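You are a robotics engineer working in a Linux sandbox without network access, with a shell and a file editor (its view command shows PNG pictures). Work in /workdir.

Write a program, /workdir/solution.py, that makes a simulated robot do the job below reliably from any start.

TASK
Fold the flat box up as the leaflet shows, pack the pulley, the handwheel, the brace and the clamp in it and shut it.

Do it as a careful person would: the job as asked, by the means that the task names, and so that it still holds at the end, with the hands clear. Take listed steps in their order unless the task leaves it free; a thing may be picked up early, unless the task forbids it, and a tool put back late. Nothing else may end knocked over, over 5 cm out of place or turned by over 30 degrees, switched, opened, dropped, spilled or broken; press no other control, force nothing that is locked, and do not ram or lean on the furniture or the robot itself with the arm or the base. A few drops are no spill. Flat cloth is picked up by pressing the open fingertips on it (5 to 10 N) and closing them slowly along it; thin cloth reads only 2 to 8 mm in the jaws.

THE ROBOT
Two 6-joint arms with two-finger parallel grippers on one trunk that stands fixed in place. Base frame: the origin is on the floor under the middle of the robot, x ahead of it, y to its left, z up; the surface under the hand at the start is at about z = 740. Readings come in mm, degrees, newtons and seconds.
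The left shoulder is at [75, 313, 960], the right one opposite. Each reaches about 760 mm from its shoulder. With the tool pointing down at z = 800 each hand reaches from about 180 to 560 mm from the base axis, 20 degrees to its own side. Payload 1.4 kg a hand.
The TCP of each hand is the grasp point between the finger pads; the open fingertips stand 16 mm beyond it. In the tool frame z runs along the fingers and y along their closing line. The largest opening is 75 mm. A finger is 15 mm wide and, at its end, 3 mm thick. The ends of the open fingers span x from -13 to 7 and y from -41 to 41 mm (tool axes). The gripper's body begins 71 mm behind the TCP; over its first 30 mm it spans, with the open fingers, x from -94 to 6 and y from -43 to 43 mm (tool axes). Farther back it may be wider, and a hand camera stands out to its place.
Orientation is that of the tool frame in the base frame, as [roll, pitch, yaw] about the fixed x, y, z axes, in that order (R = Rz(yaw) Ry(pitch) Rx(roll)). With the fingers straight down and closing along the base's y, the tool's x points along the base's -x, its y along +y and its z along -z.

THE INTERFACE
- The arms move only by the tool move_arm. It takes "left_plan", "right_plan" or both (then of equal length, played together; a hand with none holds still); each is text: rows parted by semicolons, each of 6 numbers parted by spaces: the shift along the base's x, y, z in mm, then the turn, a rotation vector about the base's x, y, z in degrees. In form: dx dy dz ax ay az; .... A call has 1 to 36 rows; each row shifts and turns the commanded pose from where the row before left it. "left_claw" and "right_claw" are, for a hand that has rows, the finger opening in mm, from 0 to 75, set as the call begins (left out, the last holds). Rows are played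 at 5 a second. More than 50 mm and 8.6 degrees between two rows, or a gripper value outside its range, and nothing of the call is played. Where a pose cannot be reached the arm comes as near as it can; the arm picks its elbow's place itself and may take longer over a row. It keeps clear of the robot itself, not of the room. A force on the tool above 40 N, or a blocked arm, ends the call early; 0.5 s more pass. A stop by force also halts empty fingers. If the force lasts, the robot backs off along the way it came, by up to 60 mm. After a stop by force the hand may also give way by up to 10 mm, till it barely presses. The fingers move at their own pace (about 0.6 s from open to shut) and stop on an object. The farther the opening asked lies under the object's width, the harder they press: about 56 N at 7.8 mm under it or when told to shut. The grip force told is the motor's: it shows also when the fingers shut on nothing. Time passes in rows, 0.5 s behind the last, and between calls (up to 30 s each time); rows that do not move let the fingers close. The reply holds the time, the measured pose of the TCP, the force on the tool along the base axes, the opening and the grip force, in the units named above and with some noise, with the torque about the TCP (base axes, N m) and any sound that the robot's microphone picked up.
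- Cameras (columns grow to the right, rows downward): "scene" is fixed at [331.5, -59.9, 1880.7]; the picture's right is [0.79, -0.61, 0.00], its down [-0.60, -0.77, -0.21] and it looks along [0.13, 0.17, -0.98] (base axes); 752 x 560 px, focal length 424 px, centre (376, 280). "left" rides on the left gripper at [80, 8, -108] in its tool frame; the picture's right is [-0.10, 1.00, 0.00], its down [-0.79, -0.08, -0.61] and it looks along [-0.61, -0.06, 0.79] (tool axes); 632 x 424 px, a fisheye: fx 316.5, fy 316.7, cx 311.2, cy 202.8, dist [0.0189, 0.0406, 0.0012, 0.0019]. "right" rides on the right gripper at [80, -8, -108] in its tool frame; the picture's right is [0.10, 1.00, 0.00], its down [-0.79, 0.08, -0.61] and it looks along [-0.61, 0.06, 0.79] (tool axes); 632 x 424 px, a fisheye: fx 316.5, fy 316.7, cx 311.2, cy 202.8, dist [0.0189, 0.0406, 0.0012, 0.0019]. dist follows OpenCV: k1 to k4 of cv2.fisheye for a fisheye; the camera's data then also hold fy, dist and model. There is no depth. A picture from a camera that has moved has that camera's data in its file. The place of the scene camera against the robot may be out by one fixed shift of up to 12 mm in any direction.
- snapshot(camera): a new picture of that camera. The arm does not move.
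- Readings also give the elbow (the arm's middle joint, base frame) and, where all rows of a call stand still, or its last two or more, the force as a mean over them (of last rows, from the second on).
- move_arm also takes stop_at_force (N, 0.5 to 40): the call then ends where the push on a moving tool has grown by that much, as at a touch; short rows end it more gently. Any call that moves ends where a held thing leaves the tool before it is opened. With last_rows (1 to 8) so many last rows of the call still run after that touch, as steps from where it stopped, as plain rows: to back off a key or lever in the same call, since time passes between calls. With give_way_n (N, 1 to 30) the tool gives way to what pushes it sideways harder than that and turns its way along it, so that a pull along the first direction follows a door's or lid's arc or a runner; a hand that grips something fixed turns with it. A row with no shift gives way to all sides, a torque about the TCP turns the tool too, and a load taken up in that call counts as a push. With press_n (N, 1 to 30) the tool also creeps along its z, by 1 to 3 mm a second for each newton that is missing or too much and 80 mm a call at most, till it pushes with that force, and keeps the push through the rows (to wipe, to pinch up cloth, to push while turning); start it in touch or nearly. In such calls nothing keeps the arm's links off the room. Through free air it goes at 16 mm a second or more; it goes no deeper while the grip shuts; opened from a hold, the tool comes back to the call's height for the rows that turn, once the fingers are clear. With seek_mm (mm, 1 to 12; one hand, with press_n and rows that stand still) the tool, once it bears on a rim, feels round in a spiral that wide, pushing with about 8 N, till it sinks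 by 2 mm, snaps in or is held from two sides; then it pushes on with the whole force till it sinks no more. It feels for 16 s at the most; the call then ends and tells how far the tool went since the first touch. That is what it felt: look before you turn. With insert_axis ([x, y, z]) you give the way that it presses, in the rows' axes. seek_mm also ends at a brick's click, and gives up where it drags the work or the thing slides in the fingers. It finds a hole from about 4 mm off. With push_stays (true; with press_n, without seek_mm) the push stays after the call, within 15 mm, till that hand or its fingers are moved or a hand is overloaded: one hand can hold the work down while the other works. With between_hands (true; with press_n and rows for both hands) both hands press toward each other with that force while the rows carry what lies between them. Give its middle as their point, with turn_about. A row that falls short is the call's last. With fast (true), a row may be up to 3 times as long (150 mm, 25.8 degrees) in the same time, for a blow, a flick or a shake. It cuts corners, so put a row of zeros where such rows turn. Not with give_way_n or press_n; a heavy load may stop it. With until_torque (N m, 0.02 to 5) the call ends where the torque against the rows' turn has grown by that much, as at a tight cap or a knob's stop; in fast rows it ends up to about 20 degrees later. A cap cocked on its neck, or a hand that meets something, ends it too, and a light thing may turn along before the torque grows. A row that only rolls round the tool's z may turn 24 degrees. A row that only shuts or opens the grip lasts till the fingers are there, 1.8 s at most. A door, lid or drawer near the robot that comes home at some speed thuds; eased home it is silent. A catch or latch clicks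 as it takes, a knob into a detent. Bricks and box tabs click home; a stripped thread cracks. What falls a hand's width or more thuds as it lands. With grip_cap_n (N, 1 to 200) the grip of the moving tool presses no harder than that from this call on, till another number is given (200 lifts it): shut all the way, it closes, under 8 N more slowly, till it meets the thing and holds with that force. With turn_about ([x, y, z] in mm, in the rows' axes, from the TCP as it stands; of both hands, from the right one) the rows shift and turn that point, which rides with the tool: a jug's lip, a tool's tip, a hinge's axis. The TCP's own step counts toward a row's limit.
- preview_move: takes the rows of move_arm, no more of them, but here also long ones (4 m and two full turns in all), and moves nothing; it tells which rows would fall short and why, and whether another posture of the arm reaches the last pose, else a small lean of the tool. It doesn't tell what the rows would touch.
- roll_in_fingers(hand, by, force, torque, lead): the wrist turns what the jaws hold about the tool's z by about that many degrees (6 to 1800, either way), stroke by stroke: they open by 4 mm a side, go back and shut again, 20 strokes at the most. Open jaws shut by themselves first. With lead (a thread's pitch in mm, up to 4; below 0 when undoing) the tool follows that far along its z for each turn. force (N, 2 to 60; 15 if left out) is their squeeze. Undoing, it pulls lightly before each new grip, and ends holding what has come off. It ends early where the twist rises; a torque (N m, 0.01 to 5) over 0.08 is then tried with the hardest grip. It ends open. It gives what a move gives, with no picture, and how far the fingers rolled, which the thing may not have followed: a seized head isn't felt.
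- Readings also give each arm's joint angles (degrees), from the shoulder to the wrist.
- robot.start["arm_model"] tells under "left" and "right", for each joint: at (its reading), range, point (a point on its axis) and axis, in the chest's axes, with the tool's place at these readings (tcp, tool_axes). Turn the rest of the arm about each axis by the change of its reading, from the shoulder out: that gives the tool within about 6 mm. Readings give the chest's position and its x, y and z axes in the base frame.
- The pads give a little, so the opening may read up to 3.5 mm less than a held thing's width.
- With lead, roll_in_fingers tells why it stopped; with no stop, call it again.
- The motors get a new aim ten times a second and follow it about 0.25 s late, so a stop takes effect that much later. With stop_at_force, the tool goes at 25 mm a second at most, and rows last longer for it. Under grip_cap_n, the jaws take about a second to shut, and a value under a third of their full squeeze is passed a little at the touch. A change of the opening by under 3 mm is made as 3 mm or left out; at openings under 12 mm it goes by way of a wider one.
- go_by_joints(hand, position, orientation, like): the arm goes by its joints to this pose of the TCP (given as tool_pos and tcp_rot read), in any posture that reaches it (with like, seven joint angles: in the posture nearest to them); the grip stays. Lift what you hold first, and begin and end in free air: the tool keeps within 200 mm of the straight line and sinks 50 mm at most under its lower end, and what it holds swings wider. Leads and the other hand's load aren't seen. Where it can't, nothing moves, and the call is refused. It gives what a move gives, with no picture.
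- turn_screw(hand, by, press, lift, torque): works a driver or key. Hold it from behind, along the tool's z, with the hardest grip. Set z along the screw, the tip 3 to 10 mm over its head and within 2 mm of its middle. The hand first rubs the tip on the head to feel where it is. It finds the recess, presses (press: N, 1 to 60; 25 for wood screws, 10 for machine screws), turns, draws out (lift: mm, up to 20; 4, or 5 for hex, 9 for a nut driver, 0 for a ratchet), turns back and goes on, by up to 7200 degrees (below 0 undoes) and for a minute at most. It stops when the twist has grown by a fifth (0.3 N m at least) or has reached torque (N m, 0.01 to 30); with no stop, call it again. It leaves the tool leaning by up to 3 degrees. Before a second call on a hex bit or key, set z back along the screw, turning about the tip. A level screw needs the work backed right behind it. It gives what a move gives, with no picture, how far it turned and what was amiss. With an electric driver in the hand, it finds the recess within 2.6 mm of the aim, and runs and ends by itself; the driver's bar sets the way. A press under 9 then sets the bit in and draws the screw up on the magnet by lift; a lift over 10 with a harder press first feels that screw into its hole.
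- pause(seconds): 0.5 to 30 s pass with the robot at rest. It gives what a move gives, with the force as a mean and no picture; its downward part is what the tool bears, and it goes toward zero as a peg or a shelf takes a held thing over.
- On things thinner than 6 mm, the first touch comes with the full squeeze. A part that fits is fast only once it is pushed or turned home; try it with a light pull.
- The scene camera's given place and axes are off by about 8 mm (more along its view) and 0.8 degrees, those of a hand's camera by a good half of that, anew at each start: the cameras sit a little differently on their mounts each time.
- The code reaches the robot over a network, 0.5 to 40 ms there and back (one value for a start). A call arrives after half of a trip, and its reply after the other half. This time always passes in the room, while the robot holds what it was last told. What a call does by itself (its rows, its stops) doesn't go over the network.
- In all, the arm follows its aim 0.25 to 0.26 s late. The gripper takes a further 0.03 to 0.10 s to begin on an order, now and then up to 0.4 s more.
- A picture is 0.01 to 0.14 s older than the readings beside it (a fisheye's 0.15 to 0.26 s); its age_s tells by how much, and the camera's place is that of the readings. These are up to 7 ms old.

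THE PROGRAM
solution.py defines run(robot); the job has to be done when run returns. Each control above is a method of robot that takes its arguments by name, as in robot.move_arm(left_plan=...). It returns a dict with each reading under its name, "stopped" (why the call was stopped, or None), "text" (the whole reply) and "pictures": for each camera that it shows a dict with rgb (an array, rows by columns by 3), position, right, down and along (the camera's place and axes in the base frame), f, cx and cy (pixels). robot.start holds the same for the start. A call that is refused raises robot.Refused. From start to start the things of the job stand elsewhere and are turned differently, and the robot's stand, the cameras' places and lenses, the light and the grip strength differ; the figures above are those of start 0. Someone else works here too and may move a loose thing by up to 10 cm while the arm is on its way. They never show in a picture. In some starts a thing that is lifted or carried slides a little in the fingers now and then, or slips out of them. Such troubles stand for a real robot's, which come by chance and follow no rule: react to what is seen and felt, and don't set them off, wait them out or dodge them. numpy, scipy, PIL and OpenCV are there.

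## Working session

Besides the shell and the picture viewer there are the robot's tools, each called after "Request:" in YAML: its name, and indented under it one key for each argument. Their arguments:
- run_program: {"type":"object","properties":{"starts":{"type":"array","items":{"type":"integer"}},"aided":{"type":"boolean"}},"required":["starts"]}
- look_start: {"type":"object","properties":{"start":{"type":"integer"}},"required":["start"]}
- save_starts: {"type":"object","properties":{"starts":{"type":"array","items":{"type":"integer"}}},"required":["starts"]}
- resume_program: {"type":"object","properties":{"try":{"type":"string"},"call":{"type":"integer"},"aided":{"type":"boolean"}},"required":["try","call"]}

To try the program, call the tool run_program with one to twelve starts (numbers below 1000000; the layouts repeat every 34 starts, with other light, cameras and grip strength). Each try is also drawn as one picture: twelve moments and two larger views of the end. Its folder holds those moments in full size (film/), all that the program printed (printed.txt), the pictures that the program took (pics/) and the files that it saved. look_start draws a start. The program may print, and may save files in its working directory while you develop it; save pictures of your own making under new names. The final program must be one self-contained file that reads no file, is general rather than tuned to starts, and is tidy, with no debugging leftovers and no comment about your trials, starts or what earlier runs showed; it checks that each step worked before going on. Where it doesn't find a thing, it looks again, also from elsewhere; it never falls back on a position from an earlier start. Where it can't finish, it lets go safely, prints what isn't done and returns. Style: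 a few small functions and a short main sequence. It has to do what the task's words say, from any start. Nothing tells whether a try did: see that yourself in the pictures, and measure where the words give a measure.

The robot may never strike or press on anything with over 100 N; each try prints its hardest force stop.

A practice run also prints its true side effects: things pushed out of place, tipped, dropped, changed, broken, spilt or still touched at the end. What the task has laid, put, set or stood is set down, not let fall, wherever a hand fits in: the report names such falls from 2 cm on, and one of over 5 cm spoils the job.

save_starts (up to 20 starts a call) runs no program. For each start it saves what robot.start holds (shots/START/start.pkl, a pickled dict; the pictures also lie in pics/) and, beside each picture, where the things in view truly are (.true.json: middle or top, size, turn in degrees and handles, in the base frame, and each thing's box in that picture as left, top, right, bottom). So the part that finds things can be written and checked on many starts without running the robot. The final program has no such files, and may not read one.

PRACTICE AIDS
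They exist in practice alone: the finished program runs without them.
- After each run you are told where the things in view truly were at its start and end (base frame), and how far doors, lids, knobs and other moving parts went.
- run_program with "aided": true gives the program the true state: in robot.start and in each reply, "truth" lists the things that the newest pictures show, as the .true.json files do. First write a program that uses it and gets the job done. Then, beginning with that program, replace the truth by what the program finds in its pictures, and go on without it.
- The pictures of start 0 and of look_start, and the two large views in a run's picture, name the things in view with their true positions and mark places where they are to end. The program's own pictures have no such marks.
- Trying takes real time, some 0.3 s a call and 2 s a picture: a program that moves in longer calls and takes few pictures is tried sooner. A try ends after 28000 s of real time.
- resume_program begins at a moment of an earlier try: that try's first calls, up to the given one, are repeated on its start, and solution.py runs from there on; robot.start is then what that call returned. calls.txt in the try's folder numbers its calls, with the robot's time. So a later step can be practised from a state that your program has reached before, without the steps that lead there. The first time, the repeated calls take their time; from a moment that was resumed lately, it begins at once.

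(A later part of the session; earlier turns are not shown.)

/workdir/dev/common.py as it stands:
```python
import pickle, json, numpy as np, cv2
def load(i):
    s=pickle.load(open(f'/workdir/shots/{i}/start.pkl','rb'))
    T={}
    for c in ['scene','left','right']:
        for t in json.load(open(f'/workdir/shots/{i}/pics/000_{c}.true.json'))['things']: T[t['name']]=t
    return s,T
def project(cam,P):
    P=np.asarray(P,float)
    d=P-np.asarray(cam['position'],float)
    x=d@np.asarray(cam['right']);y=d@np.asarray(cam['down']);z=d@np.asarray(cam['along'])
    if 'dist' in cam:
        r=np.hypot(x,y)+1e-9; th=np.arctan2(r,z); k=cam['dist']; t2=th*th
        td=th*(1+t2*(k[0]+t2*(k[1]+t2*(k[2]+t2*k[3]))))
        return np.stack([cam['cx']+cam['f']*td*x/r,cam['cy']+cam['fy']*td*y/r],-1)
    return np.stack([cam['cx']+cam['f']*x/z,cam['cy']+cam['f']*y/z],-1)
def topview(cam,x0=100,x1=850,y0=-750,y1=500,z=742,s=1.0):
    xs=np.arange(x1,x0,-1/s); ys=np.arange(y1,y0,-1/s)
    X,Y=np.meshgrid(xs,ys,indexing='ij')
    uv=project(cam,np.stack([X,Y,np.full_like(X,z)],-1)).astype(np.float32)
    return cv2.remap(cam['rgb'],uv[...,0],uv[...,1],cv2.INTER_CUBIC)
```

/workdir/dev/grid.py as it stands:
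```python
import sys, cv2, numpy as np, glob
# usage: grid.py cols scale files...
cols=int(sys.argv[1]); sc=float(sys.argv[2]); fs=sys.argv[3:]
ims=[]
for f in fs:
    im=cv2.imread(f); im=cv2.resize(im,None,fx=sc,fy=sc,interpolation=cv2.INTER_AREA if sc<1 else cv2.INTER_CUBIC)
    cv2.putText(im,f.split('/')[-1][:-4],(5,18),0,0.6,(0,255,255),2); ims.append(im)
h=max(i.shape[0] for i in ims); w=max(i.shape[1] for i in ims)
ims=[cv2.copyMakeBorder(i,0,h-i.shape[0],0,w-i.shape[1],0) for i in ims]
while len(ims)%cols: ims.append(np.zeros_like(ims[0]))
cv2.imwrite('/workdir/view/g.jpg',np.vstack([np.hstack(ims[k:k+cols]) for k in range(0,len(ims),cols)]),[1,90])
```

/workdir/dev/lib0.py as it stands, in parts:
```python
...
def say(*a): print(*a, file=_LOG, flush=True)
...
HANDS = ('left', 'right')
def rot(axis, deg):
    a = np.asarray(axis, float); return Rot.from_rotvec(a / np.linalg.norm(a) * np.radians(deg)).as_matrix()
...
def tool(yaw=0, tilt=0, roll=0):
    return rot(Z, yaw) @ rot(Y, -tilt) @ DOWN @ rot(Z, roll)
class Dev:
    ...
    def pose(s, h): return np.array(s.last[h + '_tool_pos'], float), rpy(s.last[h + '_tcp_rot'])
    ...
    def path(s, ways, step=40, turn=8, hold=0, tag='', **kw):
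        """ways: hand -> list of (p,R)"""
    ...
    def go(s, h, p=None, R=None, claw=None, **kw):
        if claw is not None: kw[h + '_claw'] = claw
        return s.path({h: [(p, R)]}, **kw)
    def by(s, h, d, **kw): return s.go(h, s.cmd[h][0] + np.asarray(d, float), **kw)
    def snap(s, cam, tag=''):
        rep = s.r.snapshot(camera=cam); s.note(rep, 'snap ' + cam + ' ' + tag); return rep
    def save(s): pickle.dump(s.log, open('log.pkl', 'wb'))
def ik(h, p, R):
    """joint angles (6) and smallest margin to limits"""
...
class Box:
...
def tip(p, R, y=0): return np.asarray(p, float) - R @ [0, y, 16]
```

```bash
cd /workdir; r=$(ls -d runs/* | tail -1); cut -c1-220 $r/log.txt; python3 dev/grid.py 2 1 $(ls $r/pics/*.png | tail -4)
```

```text
1  l p [250.7 480.  999.7] e [ 0.7  0.  -0.3] [ 0.2 -0.  -0.1] F [-2.6, -2.4, -1.2] w 74.9   {}
1  r p [ 249.7 -479.9  999.3] e [-0.3  0.1 -0.7] [-0.2 -0.  -0.2] F [0.4, -0.6, -0.4] w 74.9   {}
(array([ 26.8,  48.3,  93.6,   5.3,  76.9, -19.4]), np.float64(69.71210557696861))
3  l p [503.5  49.3 876.9] e [-1.3 -0.2  0.8] [-0.1 -0.1  0.3] F [0.2, -0.6, -0.5] w 0.0   {}
4  l p [504.2  49.5 767.7] e [-0.6 -0.   1.6] [-0.  -0.1  0.4] F [-0.6, 0.0, 2.3] w 0.0   {}
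5  l p [509.1  47.  756.3] e [ 4.3 -2.5  8.2] [-1.  -1.1  0.1] F [-4.8, 2.2, 11.6] w 0.0   {}
(array([ 52.2,  61.6,  73.3,  66.8, 102.9, -29.4]), np.float64(21.236011489330053)) [[-0.1 -1.  -0. ]
 [-0.9  0.1 -0.4]
 [ 0.4  0.  -0.9]]
6  r p [ 329.1 -298.5  899.6] e [-0.9  1.5 -0.4] [ 0.1 -0.1 -0.1] F [0.1, 0.4, 1.8] w 0.0   {}
7  r p [ 321.5 -106.   863.1] e [  2.7 -44.8   8.6] [-0.1 -0.3  0.2] F [-3.7, -4.2, 1.3] w 0.0  ['right hand out of reach, approached as far as the arm can: row 6 (row 6: the arm would meet the other arm; short by 12.0 m
8  r p [ 321.6 -105.8  863.2] e [  2.8 -44.6  98.7] [-0.1 -0.3  0.2] F [-1.6, -2.5, 0.6] w 0.0  ['right hand out of reach, approached as far as the arm can: row 1 (row 1: the arm would meet the other arm; short by 30.0 m
9  r p [ 321.3 -105.6  863.1] e [  2.5 -44.4 110.6] [-0.1 -0.3  0.2] F [-0.5, -1.5, 0.8] w 0.0  ['right hand out of reach, approached as far as the arm can: row 4 (row 4: the arm would meet the other arm; short by 3.0 mm
12  r p [ 321.3 -105.6  863. ] e [ -7.5 -43.3 109.5] [-0.1 -0.3  0.2] F [-1.4, -2.1, 0.0] w 0.0   {}
13  r p [ 321.3 -105.6  863. ] e [-11.5 -42.9 109.5] [-0.1 -0.3  0.2] F [-1.6, -1.0, -0.1] w 0.0   {}
14  r p [ 321.3 -105.6  863. ] e [-15.4 -42.5 109.5] [-0.1 -0.3  0.2] F [-1.3, -0.5, 1.1] w 0.0   {}
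15  r p [ 321.3 -105.6  863. ] e [-19.4 -42.1 109.5] [-0.1 -0.3  0.2] F [-1.2, -0.9, 1.1] w 0.0   {}
16  r p [ 321.3 -105.6  862.9] e [-23.4 -41.6 109.4] [-0.1 -0.3  0.2] F [-0.8, -1.2, -0.3] w 0.0   {}
17  r p [ 321.6 -105.7  865.2] e [-23.  -41.7 107.4] [-0.2 -0.2  0.2] F [-0.2, -0.2, -0.7] w 0.0   {}
18  r p [ 322.1 -106.1  870.4] e [-23.6 -42.  107.4] [-0.2 -0.2  0.1] F [0.1, 0.3, -0.9] w 0.0   {}
19  r p [ 323.6 -105.5  875.4] e [-23.9 -41.2 107.4] [-0.1 -0.3  0. ] F [-0.5, -0.4, -0.3] w 0.0   {}
20  r p [ 325.5 -106.   879.5] e [-24.4 -41.5 106.9] [-0.1 -0.2 -0.1] F [0.1, 0.1, -1.1] w 0.0   {}
21  r p [ 330.5 -106.1  887.2] e [-24.8 -41.  107.8] [ 0.1 -0.2 -0.1] F [-0.8, -1.3, -1.0] w 0.0   {}
```

View /workdir/view/g.jpg

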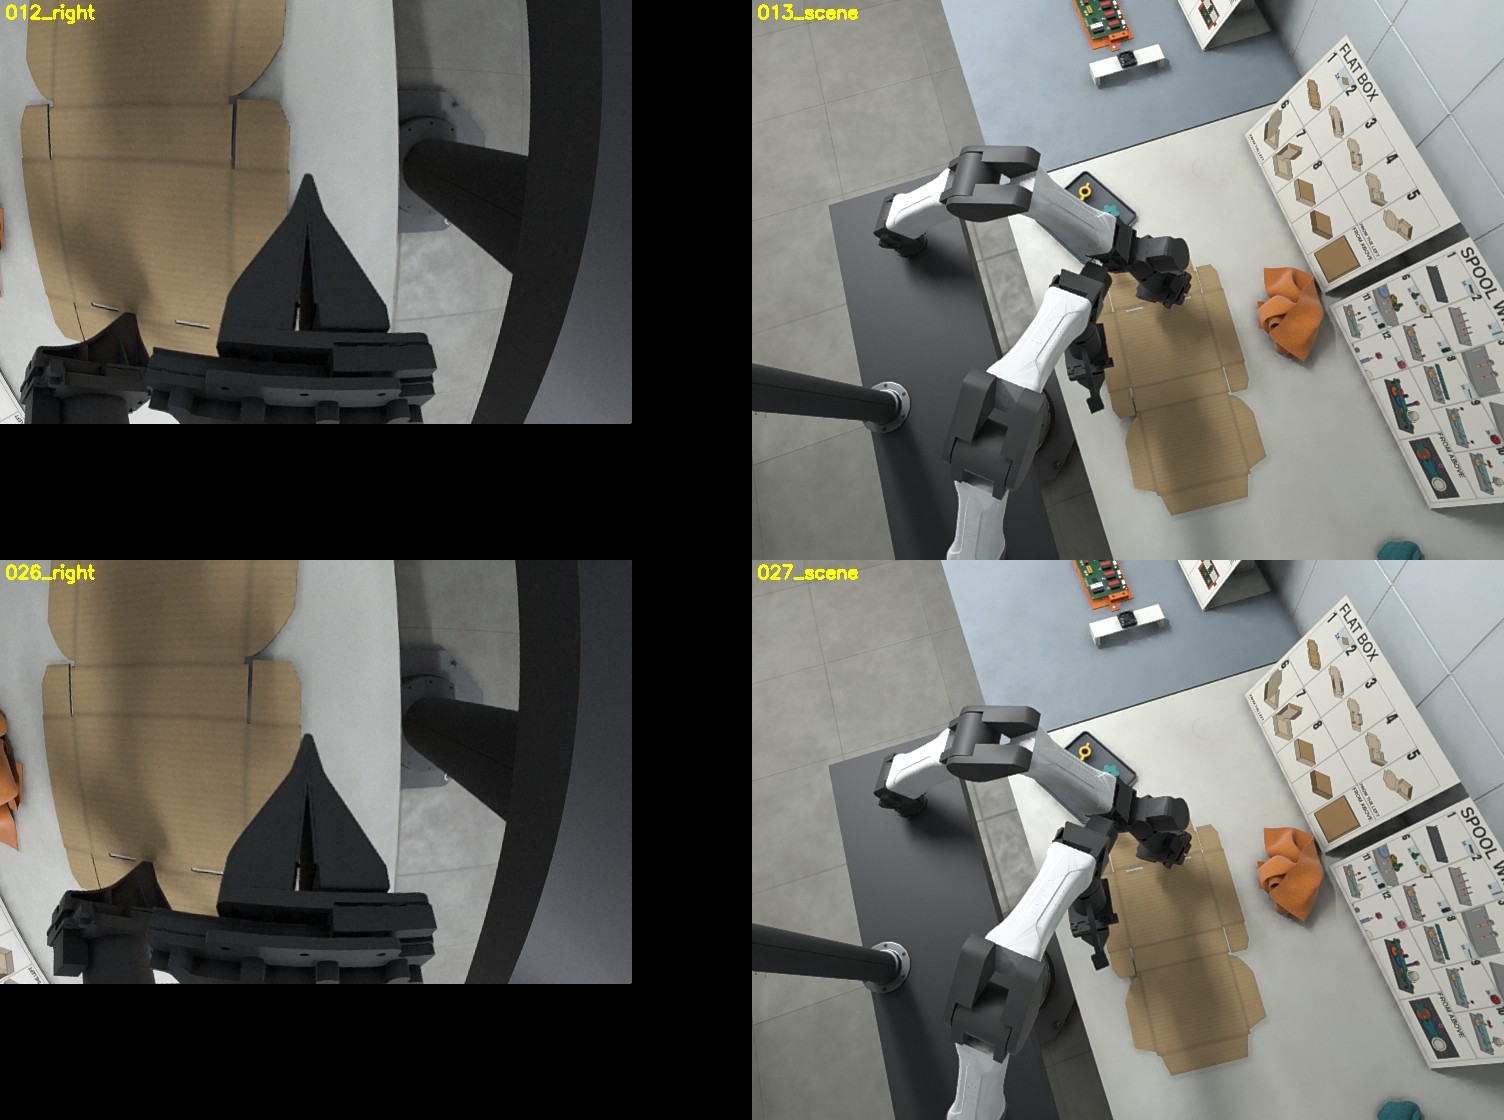

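```bash
cd /workdir; cat > dev/e2.py <<'E'
def run(robot):
    d = Dev(robot)
    d.path({'left': [([250, 480, 1000], tool(20))], 'right': [([250, -480, 1000], tool(-20))]})
    d.snap('scene'); B = Box(d)
    RL = tool(-50, 30); p = tip(B(0, -70, 3), RL); say(ik('left', p, RL))
    d.go('left', p + [0, 0, 120], RL, claw=0); d.go('left', p + [0, 0, 10], RL); d.go('left', p + [0, 0, 0], RL, step=4); d.by('left', RL[:, 2] * 8, step=3, hold=3)
    R = rot(Z, B.yaw - 90) @ rot(X, 15) @ tool(0, 35)
    p = tip(B(160, 65, 0), R); say(ik('right', p, R), R)
    d.go('right', [330, -300, 900], R, claw=0)
    d.go('right', p + [0, 0, 60], R, claw=0); d.go('right', p + [0, 0, 10], R)
    d.go('right', p + [0, 0, 1], R, step=3, hold=3)
    d.snap('right')
    for x in (150, 146, 142, 138, 134):
        d.go('right', tip(B(x, 65, 1), R), R, step=3, hold=2)
    for a in (8, 16, 24, 32, 45):
        d.go('right', tip(B(96.5 + 38 * np.cos(np.radians(a)), 65, 38 * np.sin(np.radians(a))), R), R, step=3, hold=2)
    d.snap('right'); d.snap('scene')
    d.save()
E
cat dev/lib0.py dev/e2.py > solution.py
```

```text
(no output)
```

Request:
run_program:
  starts: [5]
  aided: true

```text
start 5: the program ran to its end; ended at 32 s after 23 calls; force stops 0; side effects: flatbox is still touched; picture: runs/006_start5/film.png
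truly, at the start (base frame, mm): flat box middle [483.0, -30.0, 741.0], turned 174.0 degrees; pulley middle [395.0, 237.0, 753.0], turned 27.0 degrees; flat box inside top [483.0, -31.0, 743.0], turned 174.0 degrees; handwheel middle [465.0, 272.0, 753.0], turned 37.0 degrees; brace middle [360.0, 306.0, 753.0], turned 19.0 degrees; clamp middle [429.0, 342.0, 753.0], turned 52.0 degrees; order tray middle [412.0, 289.0, 745.0], turned 27.0 degrees; flat box right side middle [363.0, -16.0, 741.0], turned to 0.0 degrees (shut 90.0, open 0.0); flat box right back ear middle [351.0, -123.0, 741.0], turned to 0.0 degrees (shut 90.0, open 0.0); flat box right front ear middle [375.0, 93.0, 741.0], turned to -0.0 degrees (shut 90.0, open 0.0); flat box right lid wing middle [349.0, -230.0, 741.0], turned to 0.0 degrees (shut 90.0, open 0.0); flat box inner wall middle [501.0, 132.0, 741.0], turned to 0.0 degrees (shut 90.0, open 0.0); flat box back wall middle [471.0, -137.0, 741.0], turned to -0.0 degrees (shut 90.0, open 0.0); flat box wall top middle [498.0, 105.0, 741.0], turned to -0.0 degrees (shut 90.0, open 0.0); flat box front wall middle [495.0, 78.0, 741.0], turned to -0.0 degrees (shut 90.0, open 0.0); flat box lid middle [459.0, -240.0, 741.0], turned to 0.0 degrees (shut 90.0, open 0.0)
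truly, at the end (base frame, mm): flat box middle [489.0, -34.0, 741.0], turned 173.0 degrees; pulley middle [395.0, 237.0, 753.0], turned 27.0 degrees; flat box inside top [489.0, -36.0, 743.0], turned 173.0 degrees; handwheel middle [465.0, 272.0, 753.0], turned 37.0 degrees; brace middle [360.0, 306.0, 753.0], turned 19.0 degrees; clamp middle [429.0, 342.0, 753.0], turned 52.0 degrees; flat box front wall middle [502.0, 74.0, 741.0], turned to 0.0 degrees (shut 90.0, open 0.0); flat box right back ear middle [357.0, -127.0, 742.0], turned to 0.1 degrees (shut 90.0, open 0.0); flat box wall top middle [505.0, 101.0, 742.0], turned to -0.0 degrees (shut 90.0, open 0.0); flat box right side middle [369.0, -20.0, 742.0], turned to 0.1 degrees (shut 90.0, open 0.0); flat box inner wall middle [508.0, 128.0, 742.0], turned to -0.0 degrees (shut 90.0, open 0.0); flat box right front ear middle [382.0, 89.0, 742.0], turned to 0.0 degrees (shut 90.0, open 0.0); flat box left front ear middle [622.0, 61.0, 742.0], turned to 0.0 degrees (shut 90.0, open 0.0); flat box back wall middle [476.0, -141.0, 741.0], turned to -0.0 degrees (shut 90.0, open 0.0); flat box left side middle [609.0, -48.0, 742.0], turned to 0.0 degrees (shut 90.0, open 0.0); flat box right lid wing middle [354.0, -234.0, 742.0], turned to 0.0 degrees (shut 90.0, open 0.0)
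truly, parts that move: flat box right side turns from 90 (shut) to 0 (open) degrees: 0 at the start, 0 to 0.1 on the way, 0.1 at the end; flat box right back ear turns from 90 (shut) to 0 (open) degrees: 0 at the start, 0 to 0.1 on the way, 0.1 at the end; flat box right front ear turns from 90 (shut) to 0 (open) degrees: -0 at the start, -0 to -0 on the way, 0 at the end; flat box right lid wing turns from 90 (shut) to 0 (open) degrees: 0 at the start, 0 to 0 on the way, 0 at the end; flat box inner wall turns from 90 (shut) to 0 (open) degrees: 0 at the start, 0 to 0 on the way, -0 at the end; flat box back wall turns from 90 (shut) to 0 (open) degrees: -0 at the start, -0 to -0 on the way, -0 at the end; flat box wall top turns from 90 (shut) to 0 (open) degrees: -0 at the start, -0 to -0 on the way, -0 at the end; flat box front wall turns from 90 (shut) to 0 (open) degrees: -0 at the start, -0 to -0 on the way, 0 at the end
```

```bash
cd /workdir; r=$(ls -d runs/* | tail -1); cut -c1-220 $r/log.txt | tail -n +3; python3 dev/grid.py 3 0.8 $(ls $r/pics/*.png | tail -3)
```

```text
(array([ 29. ,  47.6,  92.6,  11.5,  79.7, -18.4]), np.float64(70.36076773916196))
3  l p [484.1  45.3 877.2] e [-1.1 -0.4  0.3] [-0.3 -0.1  0.4] F [2.2, -1.5, 0.4] w 0.0   {}
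4  l p [484.4  45.5 767.2] e [-0.8 -0.2  0.3] [-0.1  0.   0.2] F [-4.9, 1.6, 1.7] w 0.0   {}
5  l p [484.6  45.8 758.7] e [-0.6  0.1  1.8] [-0.1  0.   0.3] F [-2.5, 0.2, 3.7] w 0.0   {}
6  l p [489.6  42.  756.7] e [ 1.9 -0.7  6.8] [-0.6 -0.4  0.2] F [-4.9, 3.7, 12.7] w 0.0   {}
(array([ 26.8,  33.1, 123. ,  14.4,  53.4, -49.2]), np.float64(51.353186535480866)) [[-0.2 -1.  -0.2]
 [-0.8  0.1  0.6]
 [-0.6  0.3 -0.8]]
7  r p [ 329.  -299.   899.6] e [-1.   1.  -0.4] [-0.2  0.1 -0.3] F [-3.8, 0.8, -0.5] w 0.0   {}
8  r p [318.6 -85.5 812.5] e [-0.9  1.9 -0.2] [ 0.1  0.1 -0.1] F [-3.1, -0.5, 1.8] w 0.0   {}
9  r p [318.2 -85.3 763.7] e [-1.3  2.1  1. ] [ 0.2  0.  -0.1] F [0.4, 0.0, 2.6] w 0.0   {}
10  r p [319.  -86.3 754.6] e [-0.5  1.1  0.9] [ 0.1  0.1 -0.2] F [0.0, -0.2, 1.6] w 0.0   {}
12  r p [328.  -86.5 754.9] e [-1.4  1.9  1.2] [ 0.5  0.3 -0.3] F [-2.9, -0.4, 0.8] w 0.0   {}
13  r p [331.  -87.3 754.5] e [-2.4  1.6  0.8] [ 0.4  0.7 -0.3] F [-3.2, -0.2, 2.3] w 0.0   {}
14  r p [336.3 -87.  754.9] e [-1.1  2.3  1.2] [ 0.6  0.3 -0.3] F [-1.8, -0.5, 1.1] w 0.0   {}
15  r p [340.7 -86.8 754.7] e [-0.7  2.9  1. ] [ 0.5  0.3 -0.3] F [-1.7, -0.4, 0.9] w 0.0   {}
16  r p [342.  -88.2 755.2] e [-3.4  1.9  1.5] [ 0.4  0.7 -0.3] F [-1.8, 1.0, 2.1] w 0.0   {}
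17  r p [343.1 -87.8 757.4] e [-2.1  2.3 -0.5] [ 0.3  0.6 -0.3] F [0.0, 0.2, -1.6] w 0.0   {}
18  r p [344.2 -88.2 762.7] e [-2.1  2.  -0.4] [ 0.4  0.4 -0.2] F [0.5, 0.8, -1.7] w 0.0   {}
19  r p [345.9 -88.3 767. ] e [-2.2  2.1 -1.1] [ 0.4  0.3 -0.3] F [0.5, -0.3, -0.4] w 0.0   {}
20  r p [348.5 -89.1 771.8] e [-2.1  1.6 -1. ] [ 0.3  0.3 -0.3] F [-0.9, 0.3, -0.6] w 0.0   {}
21  r p [354.5 -89.1 778.4] e [-1.4  2.1 -1.1] [ 0.2  0.3 -0.3] F [-0.5, -0.1, -0.6] w 0.0   {}
```

View /workdir/view/g.jpg

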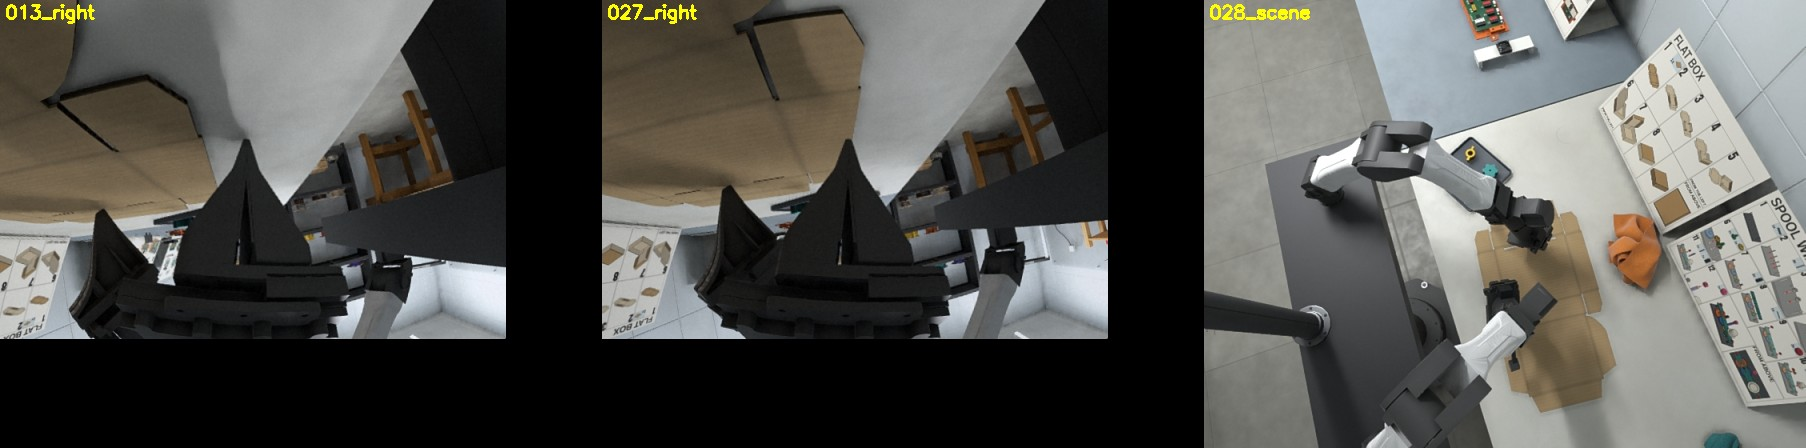

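```bash
cd /workdir; cat >> dev/common.py <<'E'
def loadpic(f):
    c=json.load(open(f[:-4]+'.json')); c['rgb']=cv2.imread(f)[:,:,::-1].copy()
    for k in ('position','right','down','along'): c[k]=np.array(c[k],float)
    return c
def boxview(cam,c,yaw,x0=-170,x1=170,y0=-210,y1=350,s=3,z=743):
    xs=np.arange(x0,x1,1/s); ys=np.arange(y0,y1,1/s)
    Yb,Xb=np.meshgrid(ys,xs)
    a=np.radians(yaw)
    P=np.stack([c[0]+Xb*np.cos(a)-Yb*np.sin(a),c[1]+Xb*np.sin(a)+Yb*np.cos(a),np.full_like(Xb,z)],-1)
    uv=project(cam,P).astype(np.float32)
    return cv2.remap(cam['rgb'],uv[...,0],uv[...,1],cv2.INTER_CUBIC)[:,:,::-1].copy()
E
python3 - <<'E'
import sys; sys.path.insert(0,'dev')
from common import *
cam=loadpic('runs/003_start5/pics/002_scene.png')
a=boxview(cam,[483,-30],173.9)
for y in range(-200,350,50): cv2.putText(a,str(y),((y+210)*3-10,15),0,0.5,(0,0,255),1); cv2.line(a,((y+210)*3,20),((y+210)*3,30),(0,0,255))
for x in range(-150,170,50): cv2.putText(a,str(x),(0,(x+170)*3),0,0.5,(0,0,255),1); cv2.line(a,(30,(x+170)*3),(40,(x+170)*3),(0,0,255))
cv2.imwrite('view/a.jpg',a)
E
```

```text
(no output)
```

View /workdir/view/a.jpg

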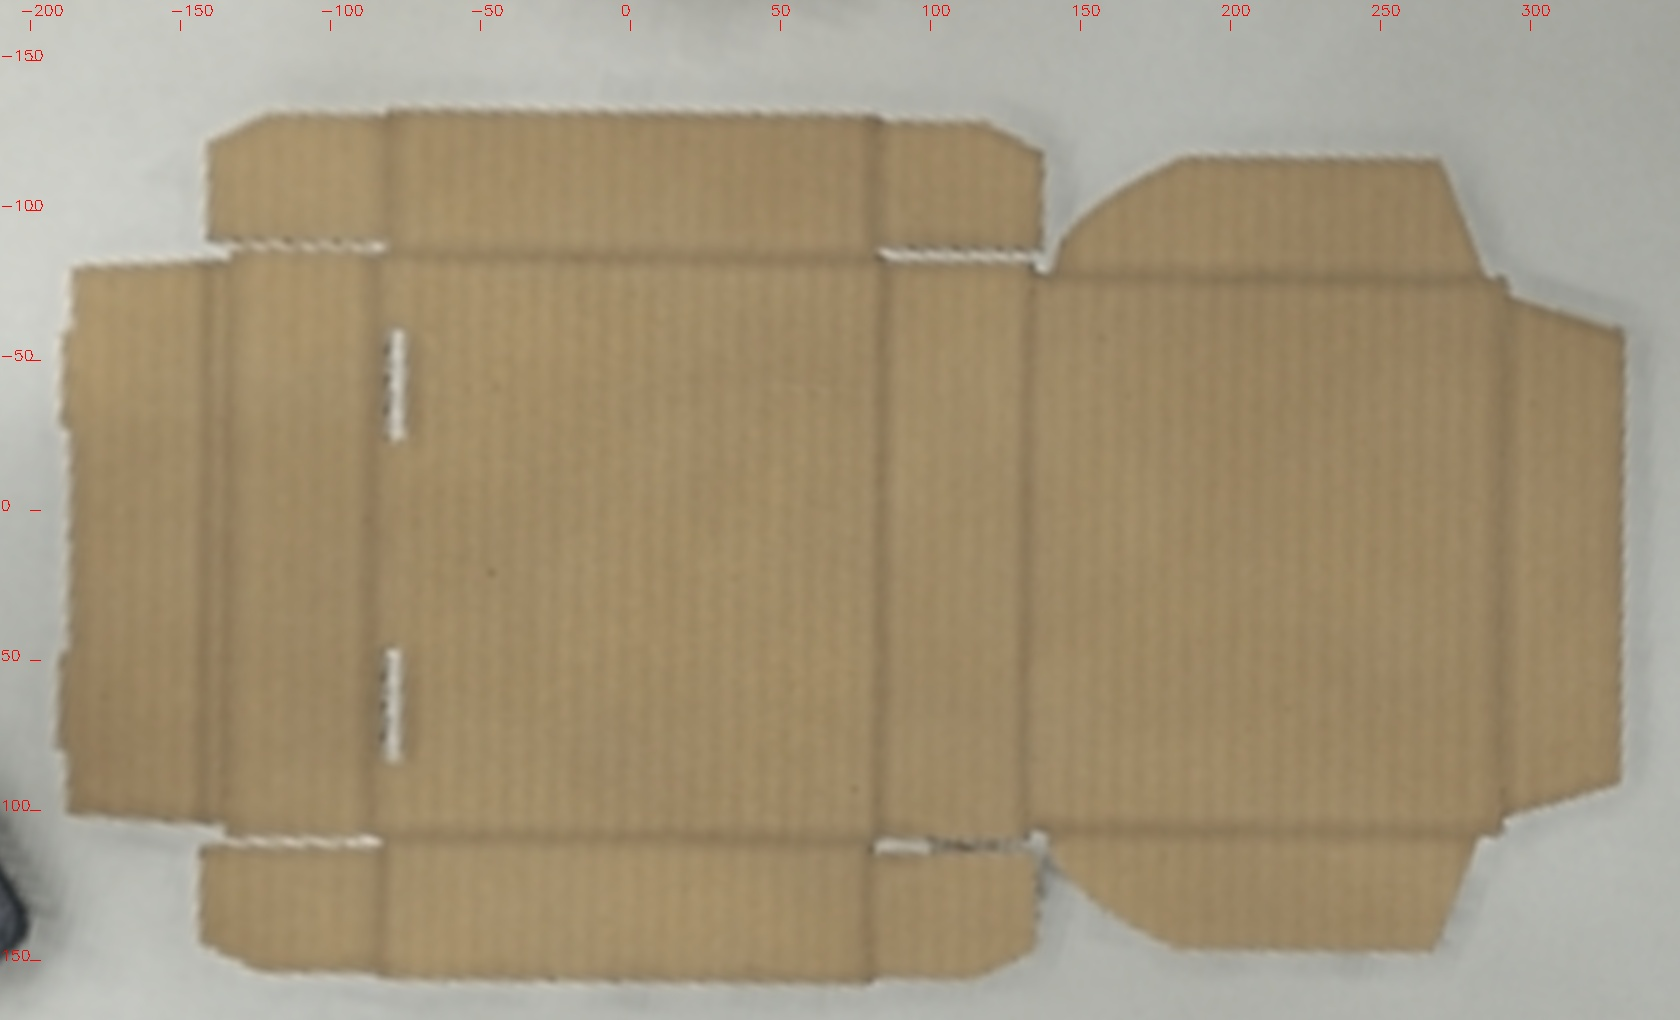

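```bash
cd /workdir; cat > dev/e3.py <<'E'
def run(robot):
    d = Dev(robot); rng = np.random.default_rng(1)
    home = {'left': ([250, 480, 1000], tool(20)), 'right': ([250, -480, 1000], tool(-20))}
    d.path({h: [home[h]] for h in HANDS})
    d.snap('scene'); B = Box(d)
    for h in HANDS:
        m = 1 if h == 'left' else -1; n = 0
        d.go(h, [350, 200 * m, 950], tool(-30 * m, 10))
        while n < 22:
            p = B(rng.uniform(-120, 120), rng.uniform(-150, 200), rng.uniform(40, 130))
            a = np.degrees(np.arctan2(p[1] - 300 * m, p[0] - 60))
            R = rot(Z, a) @ rot(X, rng.uniform(-35, 35)) @ tool(0, rng.uniform(-10, 40), rng.uniform(-100, 100))
            q, mar = ik(h, p, R)
            low = min((p + R @ v)[2] for v in ([-100, 50, -71], [-100, -50, -71], [100, 0, -108]))
            if mar < 12 or low < 790 or p[0] < 340 or min((p + R @ [100, 0, -108])[0], (p + R @ [-44, 0, -240])[0]) < 240: continue
            p0, R0 = d.cmd[h]; q0 = ik(h, p0, R0)[0]
            if abs(q0[5] - q[5]) > 120: continue
            d.path({h: [(p0 + [0, 0, 30], R0), (p + [0, 0, 30], R), (p, R)]}, hold=3, **{h + '_claw': [0, 75, 40][n % 3]}); n += 1
            if 'reach' in d.last['text']: d.cmd[h] = d.pose(h)
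            d.snap(h)
        d.go(h, [350, 200 * m, 950], tool(-30 * m, 10)); d.go(h, *home[h])
    d.snap('scene'); d.save()
E
cat dev/lib0.py dev/e3.py > solution.py
```

```text
(no output)
```

Request:
run_program:
  starts: [5,6]
  aided: true

```text
start 5: the program ran to its end; ended at 135 s after 97 calls; force stops 0; side effects: none; picture: runs/007_start5/film.png
truly, at the start (base frame, mm): flat box middle [483.0, -30.0, 741.0], turned 174.0 degrees; pulley middle [395.0, 237.0, 753.0], turned 27.0 degrees; flat box inside top [483.0, -31.0, 743.0], turned 174.0 degrees; handwheel middle [465.0, 272.0, 753.0], turned 37.0 degrees; brace middle [360.0, 306.0, 753.0], turned 19.0 degrees; clamp middle [429.0, 342.0, 753.0], turned 52.0 degrees; order tray middle [412.0, 289.0, 745.0], turned 27.0 degrees; flat box right side middle [363.0, -16.0, 741.0], turned to 0.0 degrees (shut 90.0, open 0.0); flat box right back ear middle [351.0, -123.0, 741.0], turned to 0.0 degrees (shut 90.0, open 0.0); flat box right front ear middle [375.0, 93.0, 741.0], turned to -0.0 degrees (shut 90.0, open 0.0); flat box right lid wing middle [349.0, -230.0, 741.0], turned to 0.0 degrees (shut 90.0, open 0.0); flat box inner wall middle [501.0, 132.0, 741.0], turned to 0.0 degrees (shut 90.0, open 0.0); flat box back wall middle [471.0, -137.0, 741.0], turned to -0.0 degrees (shut 90.0, open 0.0); flat box wall top middle [498.0, 105.0, 741.0], turned to -0.0 degrees (shut 90.0, open 0.0); flat box front wall middle [495.0, 78.0, 741.0], turned to -0.0 degrees (shut 90.0, open 0.0); flat box lid middle [459.0, -240.0, 741.0], turned to 0.0 degrees (shut 90.0, open 0.0)
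truly, at the end (base frame, mm): flat box middle [483.0, -30.0, 741.0], turned 174.0 degrees; pulley middle [395.0, 237.0, 753.0], turned 27.0 degrees; flat box inside top [483.0, -31.0, 743.0], turned 174.0 degrees; handwheel middle [465.0, 272.0, 753.0], turned 37.0 degrees; brace middle [360.0, 306.0, 753.0], turned 19.0 degrees; clamp middle [429.0, 342.0, 753.0], turned 52.0 degrees; folded teal t-shirt middle [461.0, -641.0, 771.0], turned -89.0 degrees; flat box lid flap middle [448.0, -338.0, 741.0], turned to 0.0 degrees (shut 90.0, open 0.0); order tray middle [412.0, 289.0, 745.0], turned 27.0 degrees; folded teal t-shirt middle [470.0, -637.0, 750.0], turned -91.0 degrees; flat box right lid wing middle [349.0, -230.0, 741.0], turned to 0.0 degrees (shut 90.0, open 0.0); flat box lid middle [459.0, -240.0, 741.0], turned to 0.0 degrees (shut 90.0, open 0.0)
truly, parts that move: flat box right side turns from 90 (shut) to 0 (open) degrees: 0 at the start, 0 to 0 on the way, 0 at the end; flat box right back ear turns from 90 (shut) to 0 (open) degrees: 0 at the start, 0 to 0 on the way, 0 at the end; flat box right front ear turns from 90 (shut) to 0 (open) degrees: -0 at the start, -0 to -0 on the way, -0 at the end; flat box right lid wing turns from 90 (shut) to 0 (open) degrees: 0 at the start, 0 to 0 on the way, 0 at the end; flat box inner wall turns from 90 (shut) to 0 (open) degrees: 0 at the start, 0 to 0 on the way, 0 at the end; flat box back wall turns from 90 (shut) to 0 (open) degrees: -0 at the start, -0 to -0 on the way, -0 at the end; flat box wall top turns from 90 (shut) to 0 (open) degrees: -0 at the start, -0 to -0 on the way, -0 at the end; flat box front wall turns from 90 (shut) to 0 (open) degrees: -0 at the start, -0 to -0 on the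 way, -0 at the end

start 6: the program ran to its end; ended at 116 s after 97 calls; force stops 0; side effects: none; picture: runs/007_start6/film.png
truly, at the start (base frame, mm): flat box middle [456.0, -202.0, 741.0], turned 162.0 degrees; pulley middle [472.0, 109.0, 753.0], turned 44.0 degrees; flat box inside top [455.0, -204.0, 743.0], turned 162.0 degrees; handwheel middle [528.0, 164.0, 753.0], turned 54.0 degrees; brace middle [417.0, 165.0, 753.0], turned 36.0 degrees; clamp middle [473.0, 220.0, 753.0], turned 69.0 degrees; flat box right side middle [341.0, -165.0, 741.0], turned to 0.0 degrees (shut 90.0, open 0.0); flat box right front ear middle [375.0, -61.0, 741.0], turned to -0.0 degrees (shut 90.0, open 0.0); order tray middle [472.0, 165.0, 745.0], turned 44.0 degrees; flat box right back ear middle [308.0, -268.0, 741.0], turned to 0.0 degrees (shut 90.0, open 0.0); flat box front wall middle [489.0, -99.0, 741.0], turned to -0.0 degrees (shut 90.0, open 0.0); flat box wall top middle [497.0, -73.0, 741.0], turned to -0.0 degrees (shut 90.0, open 0.0); flat box inner wall middle [506.0, -48.0, 741.0], turned to -0.0 degrees (shut 90.0, open 0.0); flat box back wall middle [422.0, -305.0, 741.0], turned to -0.0 degrees (shut 90.0, open 0.0); flat box right lid wing middle [285.0, -372.0, 741.0], turned to 0.0 degrees (shut 90.0, open 0.0); flat box left side middle [570.0, -239.0, 741.0], turned to 0.0 degrees (shut 90.0, open 0.0)
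truly, at the end (base frame, mm): flat box middle [456.0, -202.0, 741.0], turned 162.0 degrees; pulley middle [472.0, 109.0, 753.0], turned 44.0 degrees; flat box inside top [455.0, -204.0, 743.0], turned 162.0 degrees; handwheel middle [528.0, 164.0, 753.0], turned 54.0 degrees; brace middle [417.0, 165.0, 753.0], turned 36.0 degrees; clamp middle [473.0, 220.0, 753.0], turned 69.0 degrees; flat box lid flap middle [360.0, -497.0, 741.0], turned to 0.0 degrees (shut 90.0, open 0.0); flat box right lid wing middle [285.0, -372.0, 741.0], turned to 0.0 degrees (shut 90.0, open 0.0); flat box lid middle [391.0, -403.0, 741.0], turned to -0.0 degrees (shut 90.0, open 0.0); flat box right back ear middle [308.0, -268.0, 741.0], turned to 0.0 degrees (shut 90.0, open 0.0); flat box back wall middle [422.0, -305.0, 741.0], turned to -0.0 degrees (shut 90.0, open 0.0); flat box left lid wing middle [495.0, -440.0, 741.0], turned to 0.0 degrees (shut 90.0, open 0.0); flat box left back ear middle [537.0, -342.0, 741.0], turned to 0.0 degrees (shut 90.0, open 0.0); flat box right side middle [341.0, -165.0, 741.0], turned to 0.0 degrees (shut 90.0, open 0.0); folded teal t-shirt middle [511.0, -741.0, 771.0], turned -89.0 degrees; folded teal t-shirt middle [519.0, -737.0, 750.0], turned -91.0 degrees
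truly, parts that move: flat box right side turns from 90 (shut) to 0 (open) degrees: 0 at the start, 0 to 0 on the way, 0 at the end; flat box right front ear turns from 90 (shut) to 0 (open) degrees: -0 at the start, -0 to -0 on the way, -0 at the end; flat box right back ear turns from 90 (shut) to 0 (open) degrees: 0 at the start, 0 to 0 on the way, 0 at the end; flat box front wall turns from 90 (shut) to 0 (open) degrees: -0 at the start, -0 to -0 on the way, -0 at the end; flat box wall top turns from 90 (shut) to 0 (open) degrees: -0 at the start, -0 to -0 on the way, -0 at the end; flat box inner wall turns from 90 (shut) to 0 (open) degrees: -0 at the start, -0 to -0 on the way, -0 at the end; flat box back wall turns from 90 (shut) to 0 (open) degrees: -0 at the start, -0 to -0 on the way, -0 at the end; flat box right lid wing turns from 90 (shut) to 0 (open) degrees: 0 at the start, 0 to 0 on the way, 0 at the end
```

```bash
cd /workdir; ls runs; r=$(ls -d runs/* | tail -1); grep -c reach $r/log.txt; python3 dev/grid.py 6 0.5 $(ls $r/pics/*.png | tail -n +5 | head -24)
```

```text
003_start5
004_start5
005_start5
006_start5
007_start5
007_start6
21
```

View /workdir/view/g.jpg

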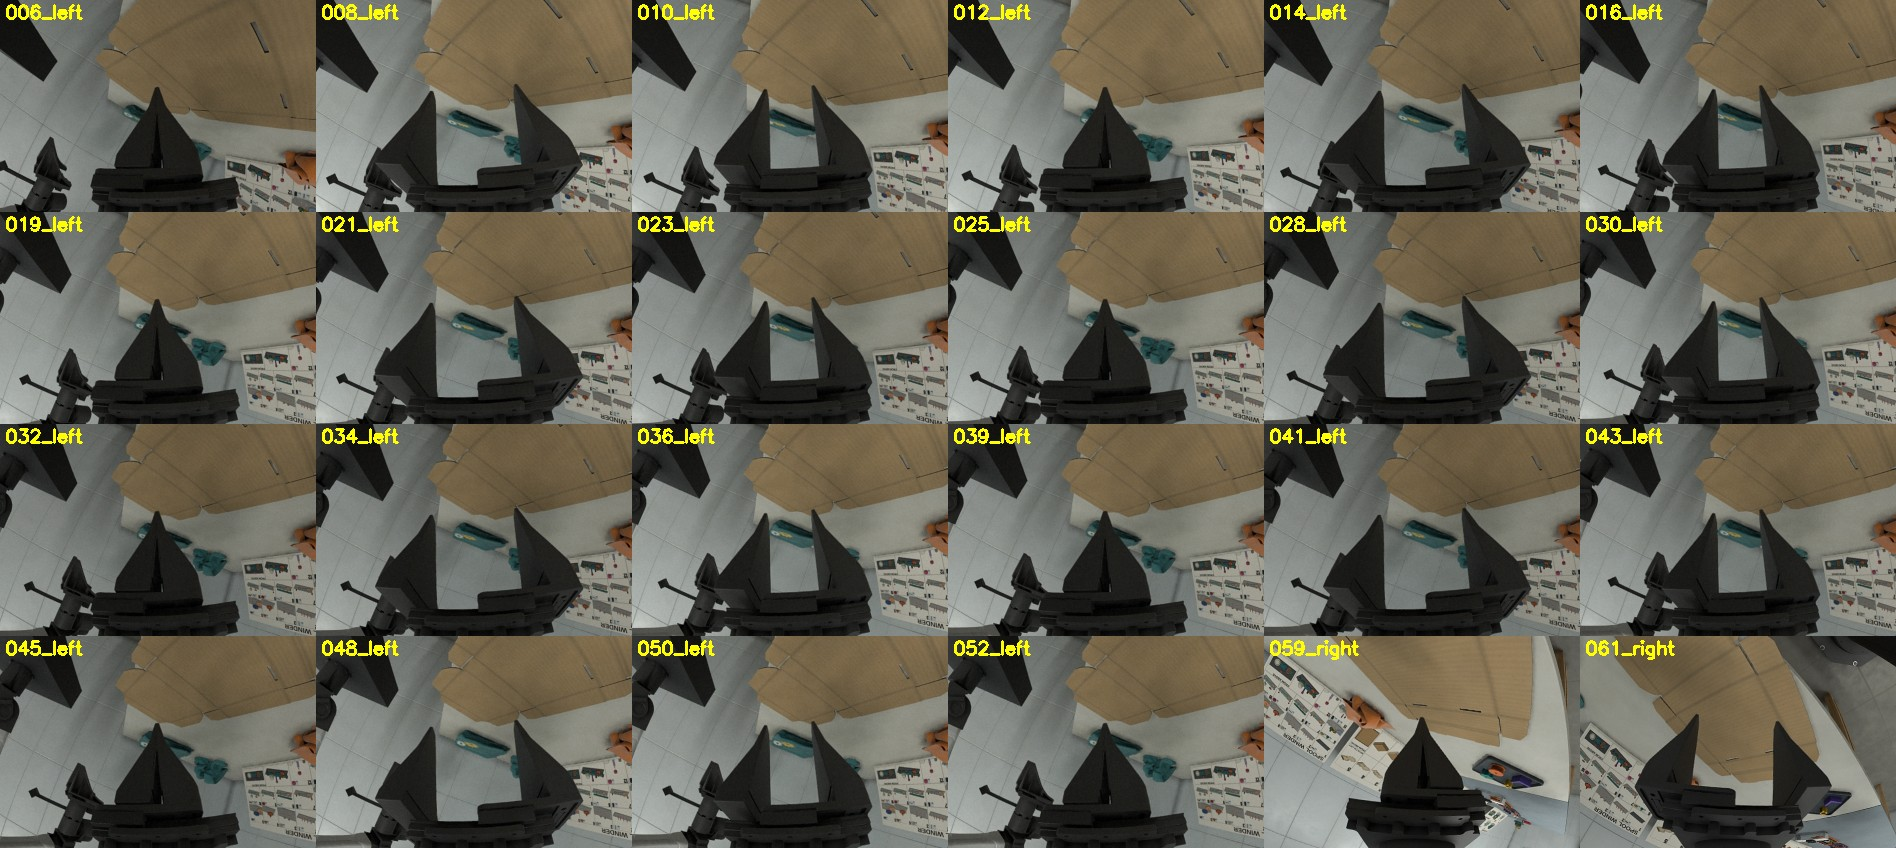

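```bash
cd /workdir; r=runs/007_start5; grep -c reach $r/log.txt; python3 - <<'E'
import cv2, numpy as np
a=cv2.imread('runs/003_start5/pics/025_right.png'); b=cv2.imread('runs/003_start5/pics/033_right.png'); c=cv2.imread('runs/007_start6/pics/061_right.png')
def z(im,x,y): return cv2.resize(im[y:y+110,x:x+200],None,fx=4,fy=4,interpolation=cv2.INTER_NEAREST)
def rb(im): return cv2.cvtColor(np.clip((im[...,2].astype(int)-im[...,0])*3+20,0,255).astype(np.uint8),cv2.COLOR_GRAY2BGR)
cv2.imwrite('view/a.png',np.vstack([np.hstack([z(a,400,50),z(rb(a),400,50)]),np.hstack([z(a,205,150),z(b,260,165)])]))
E
```

```text
9
```

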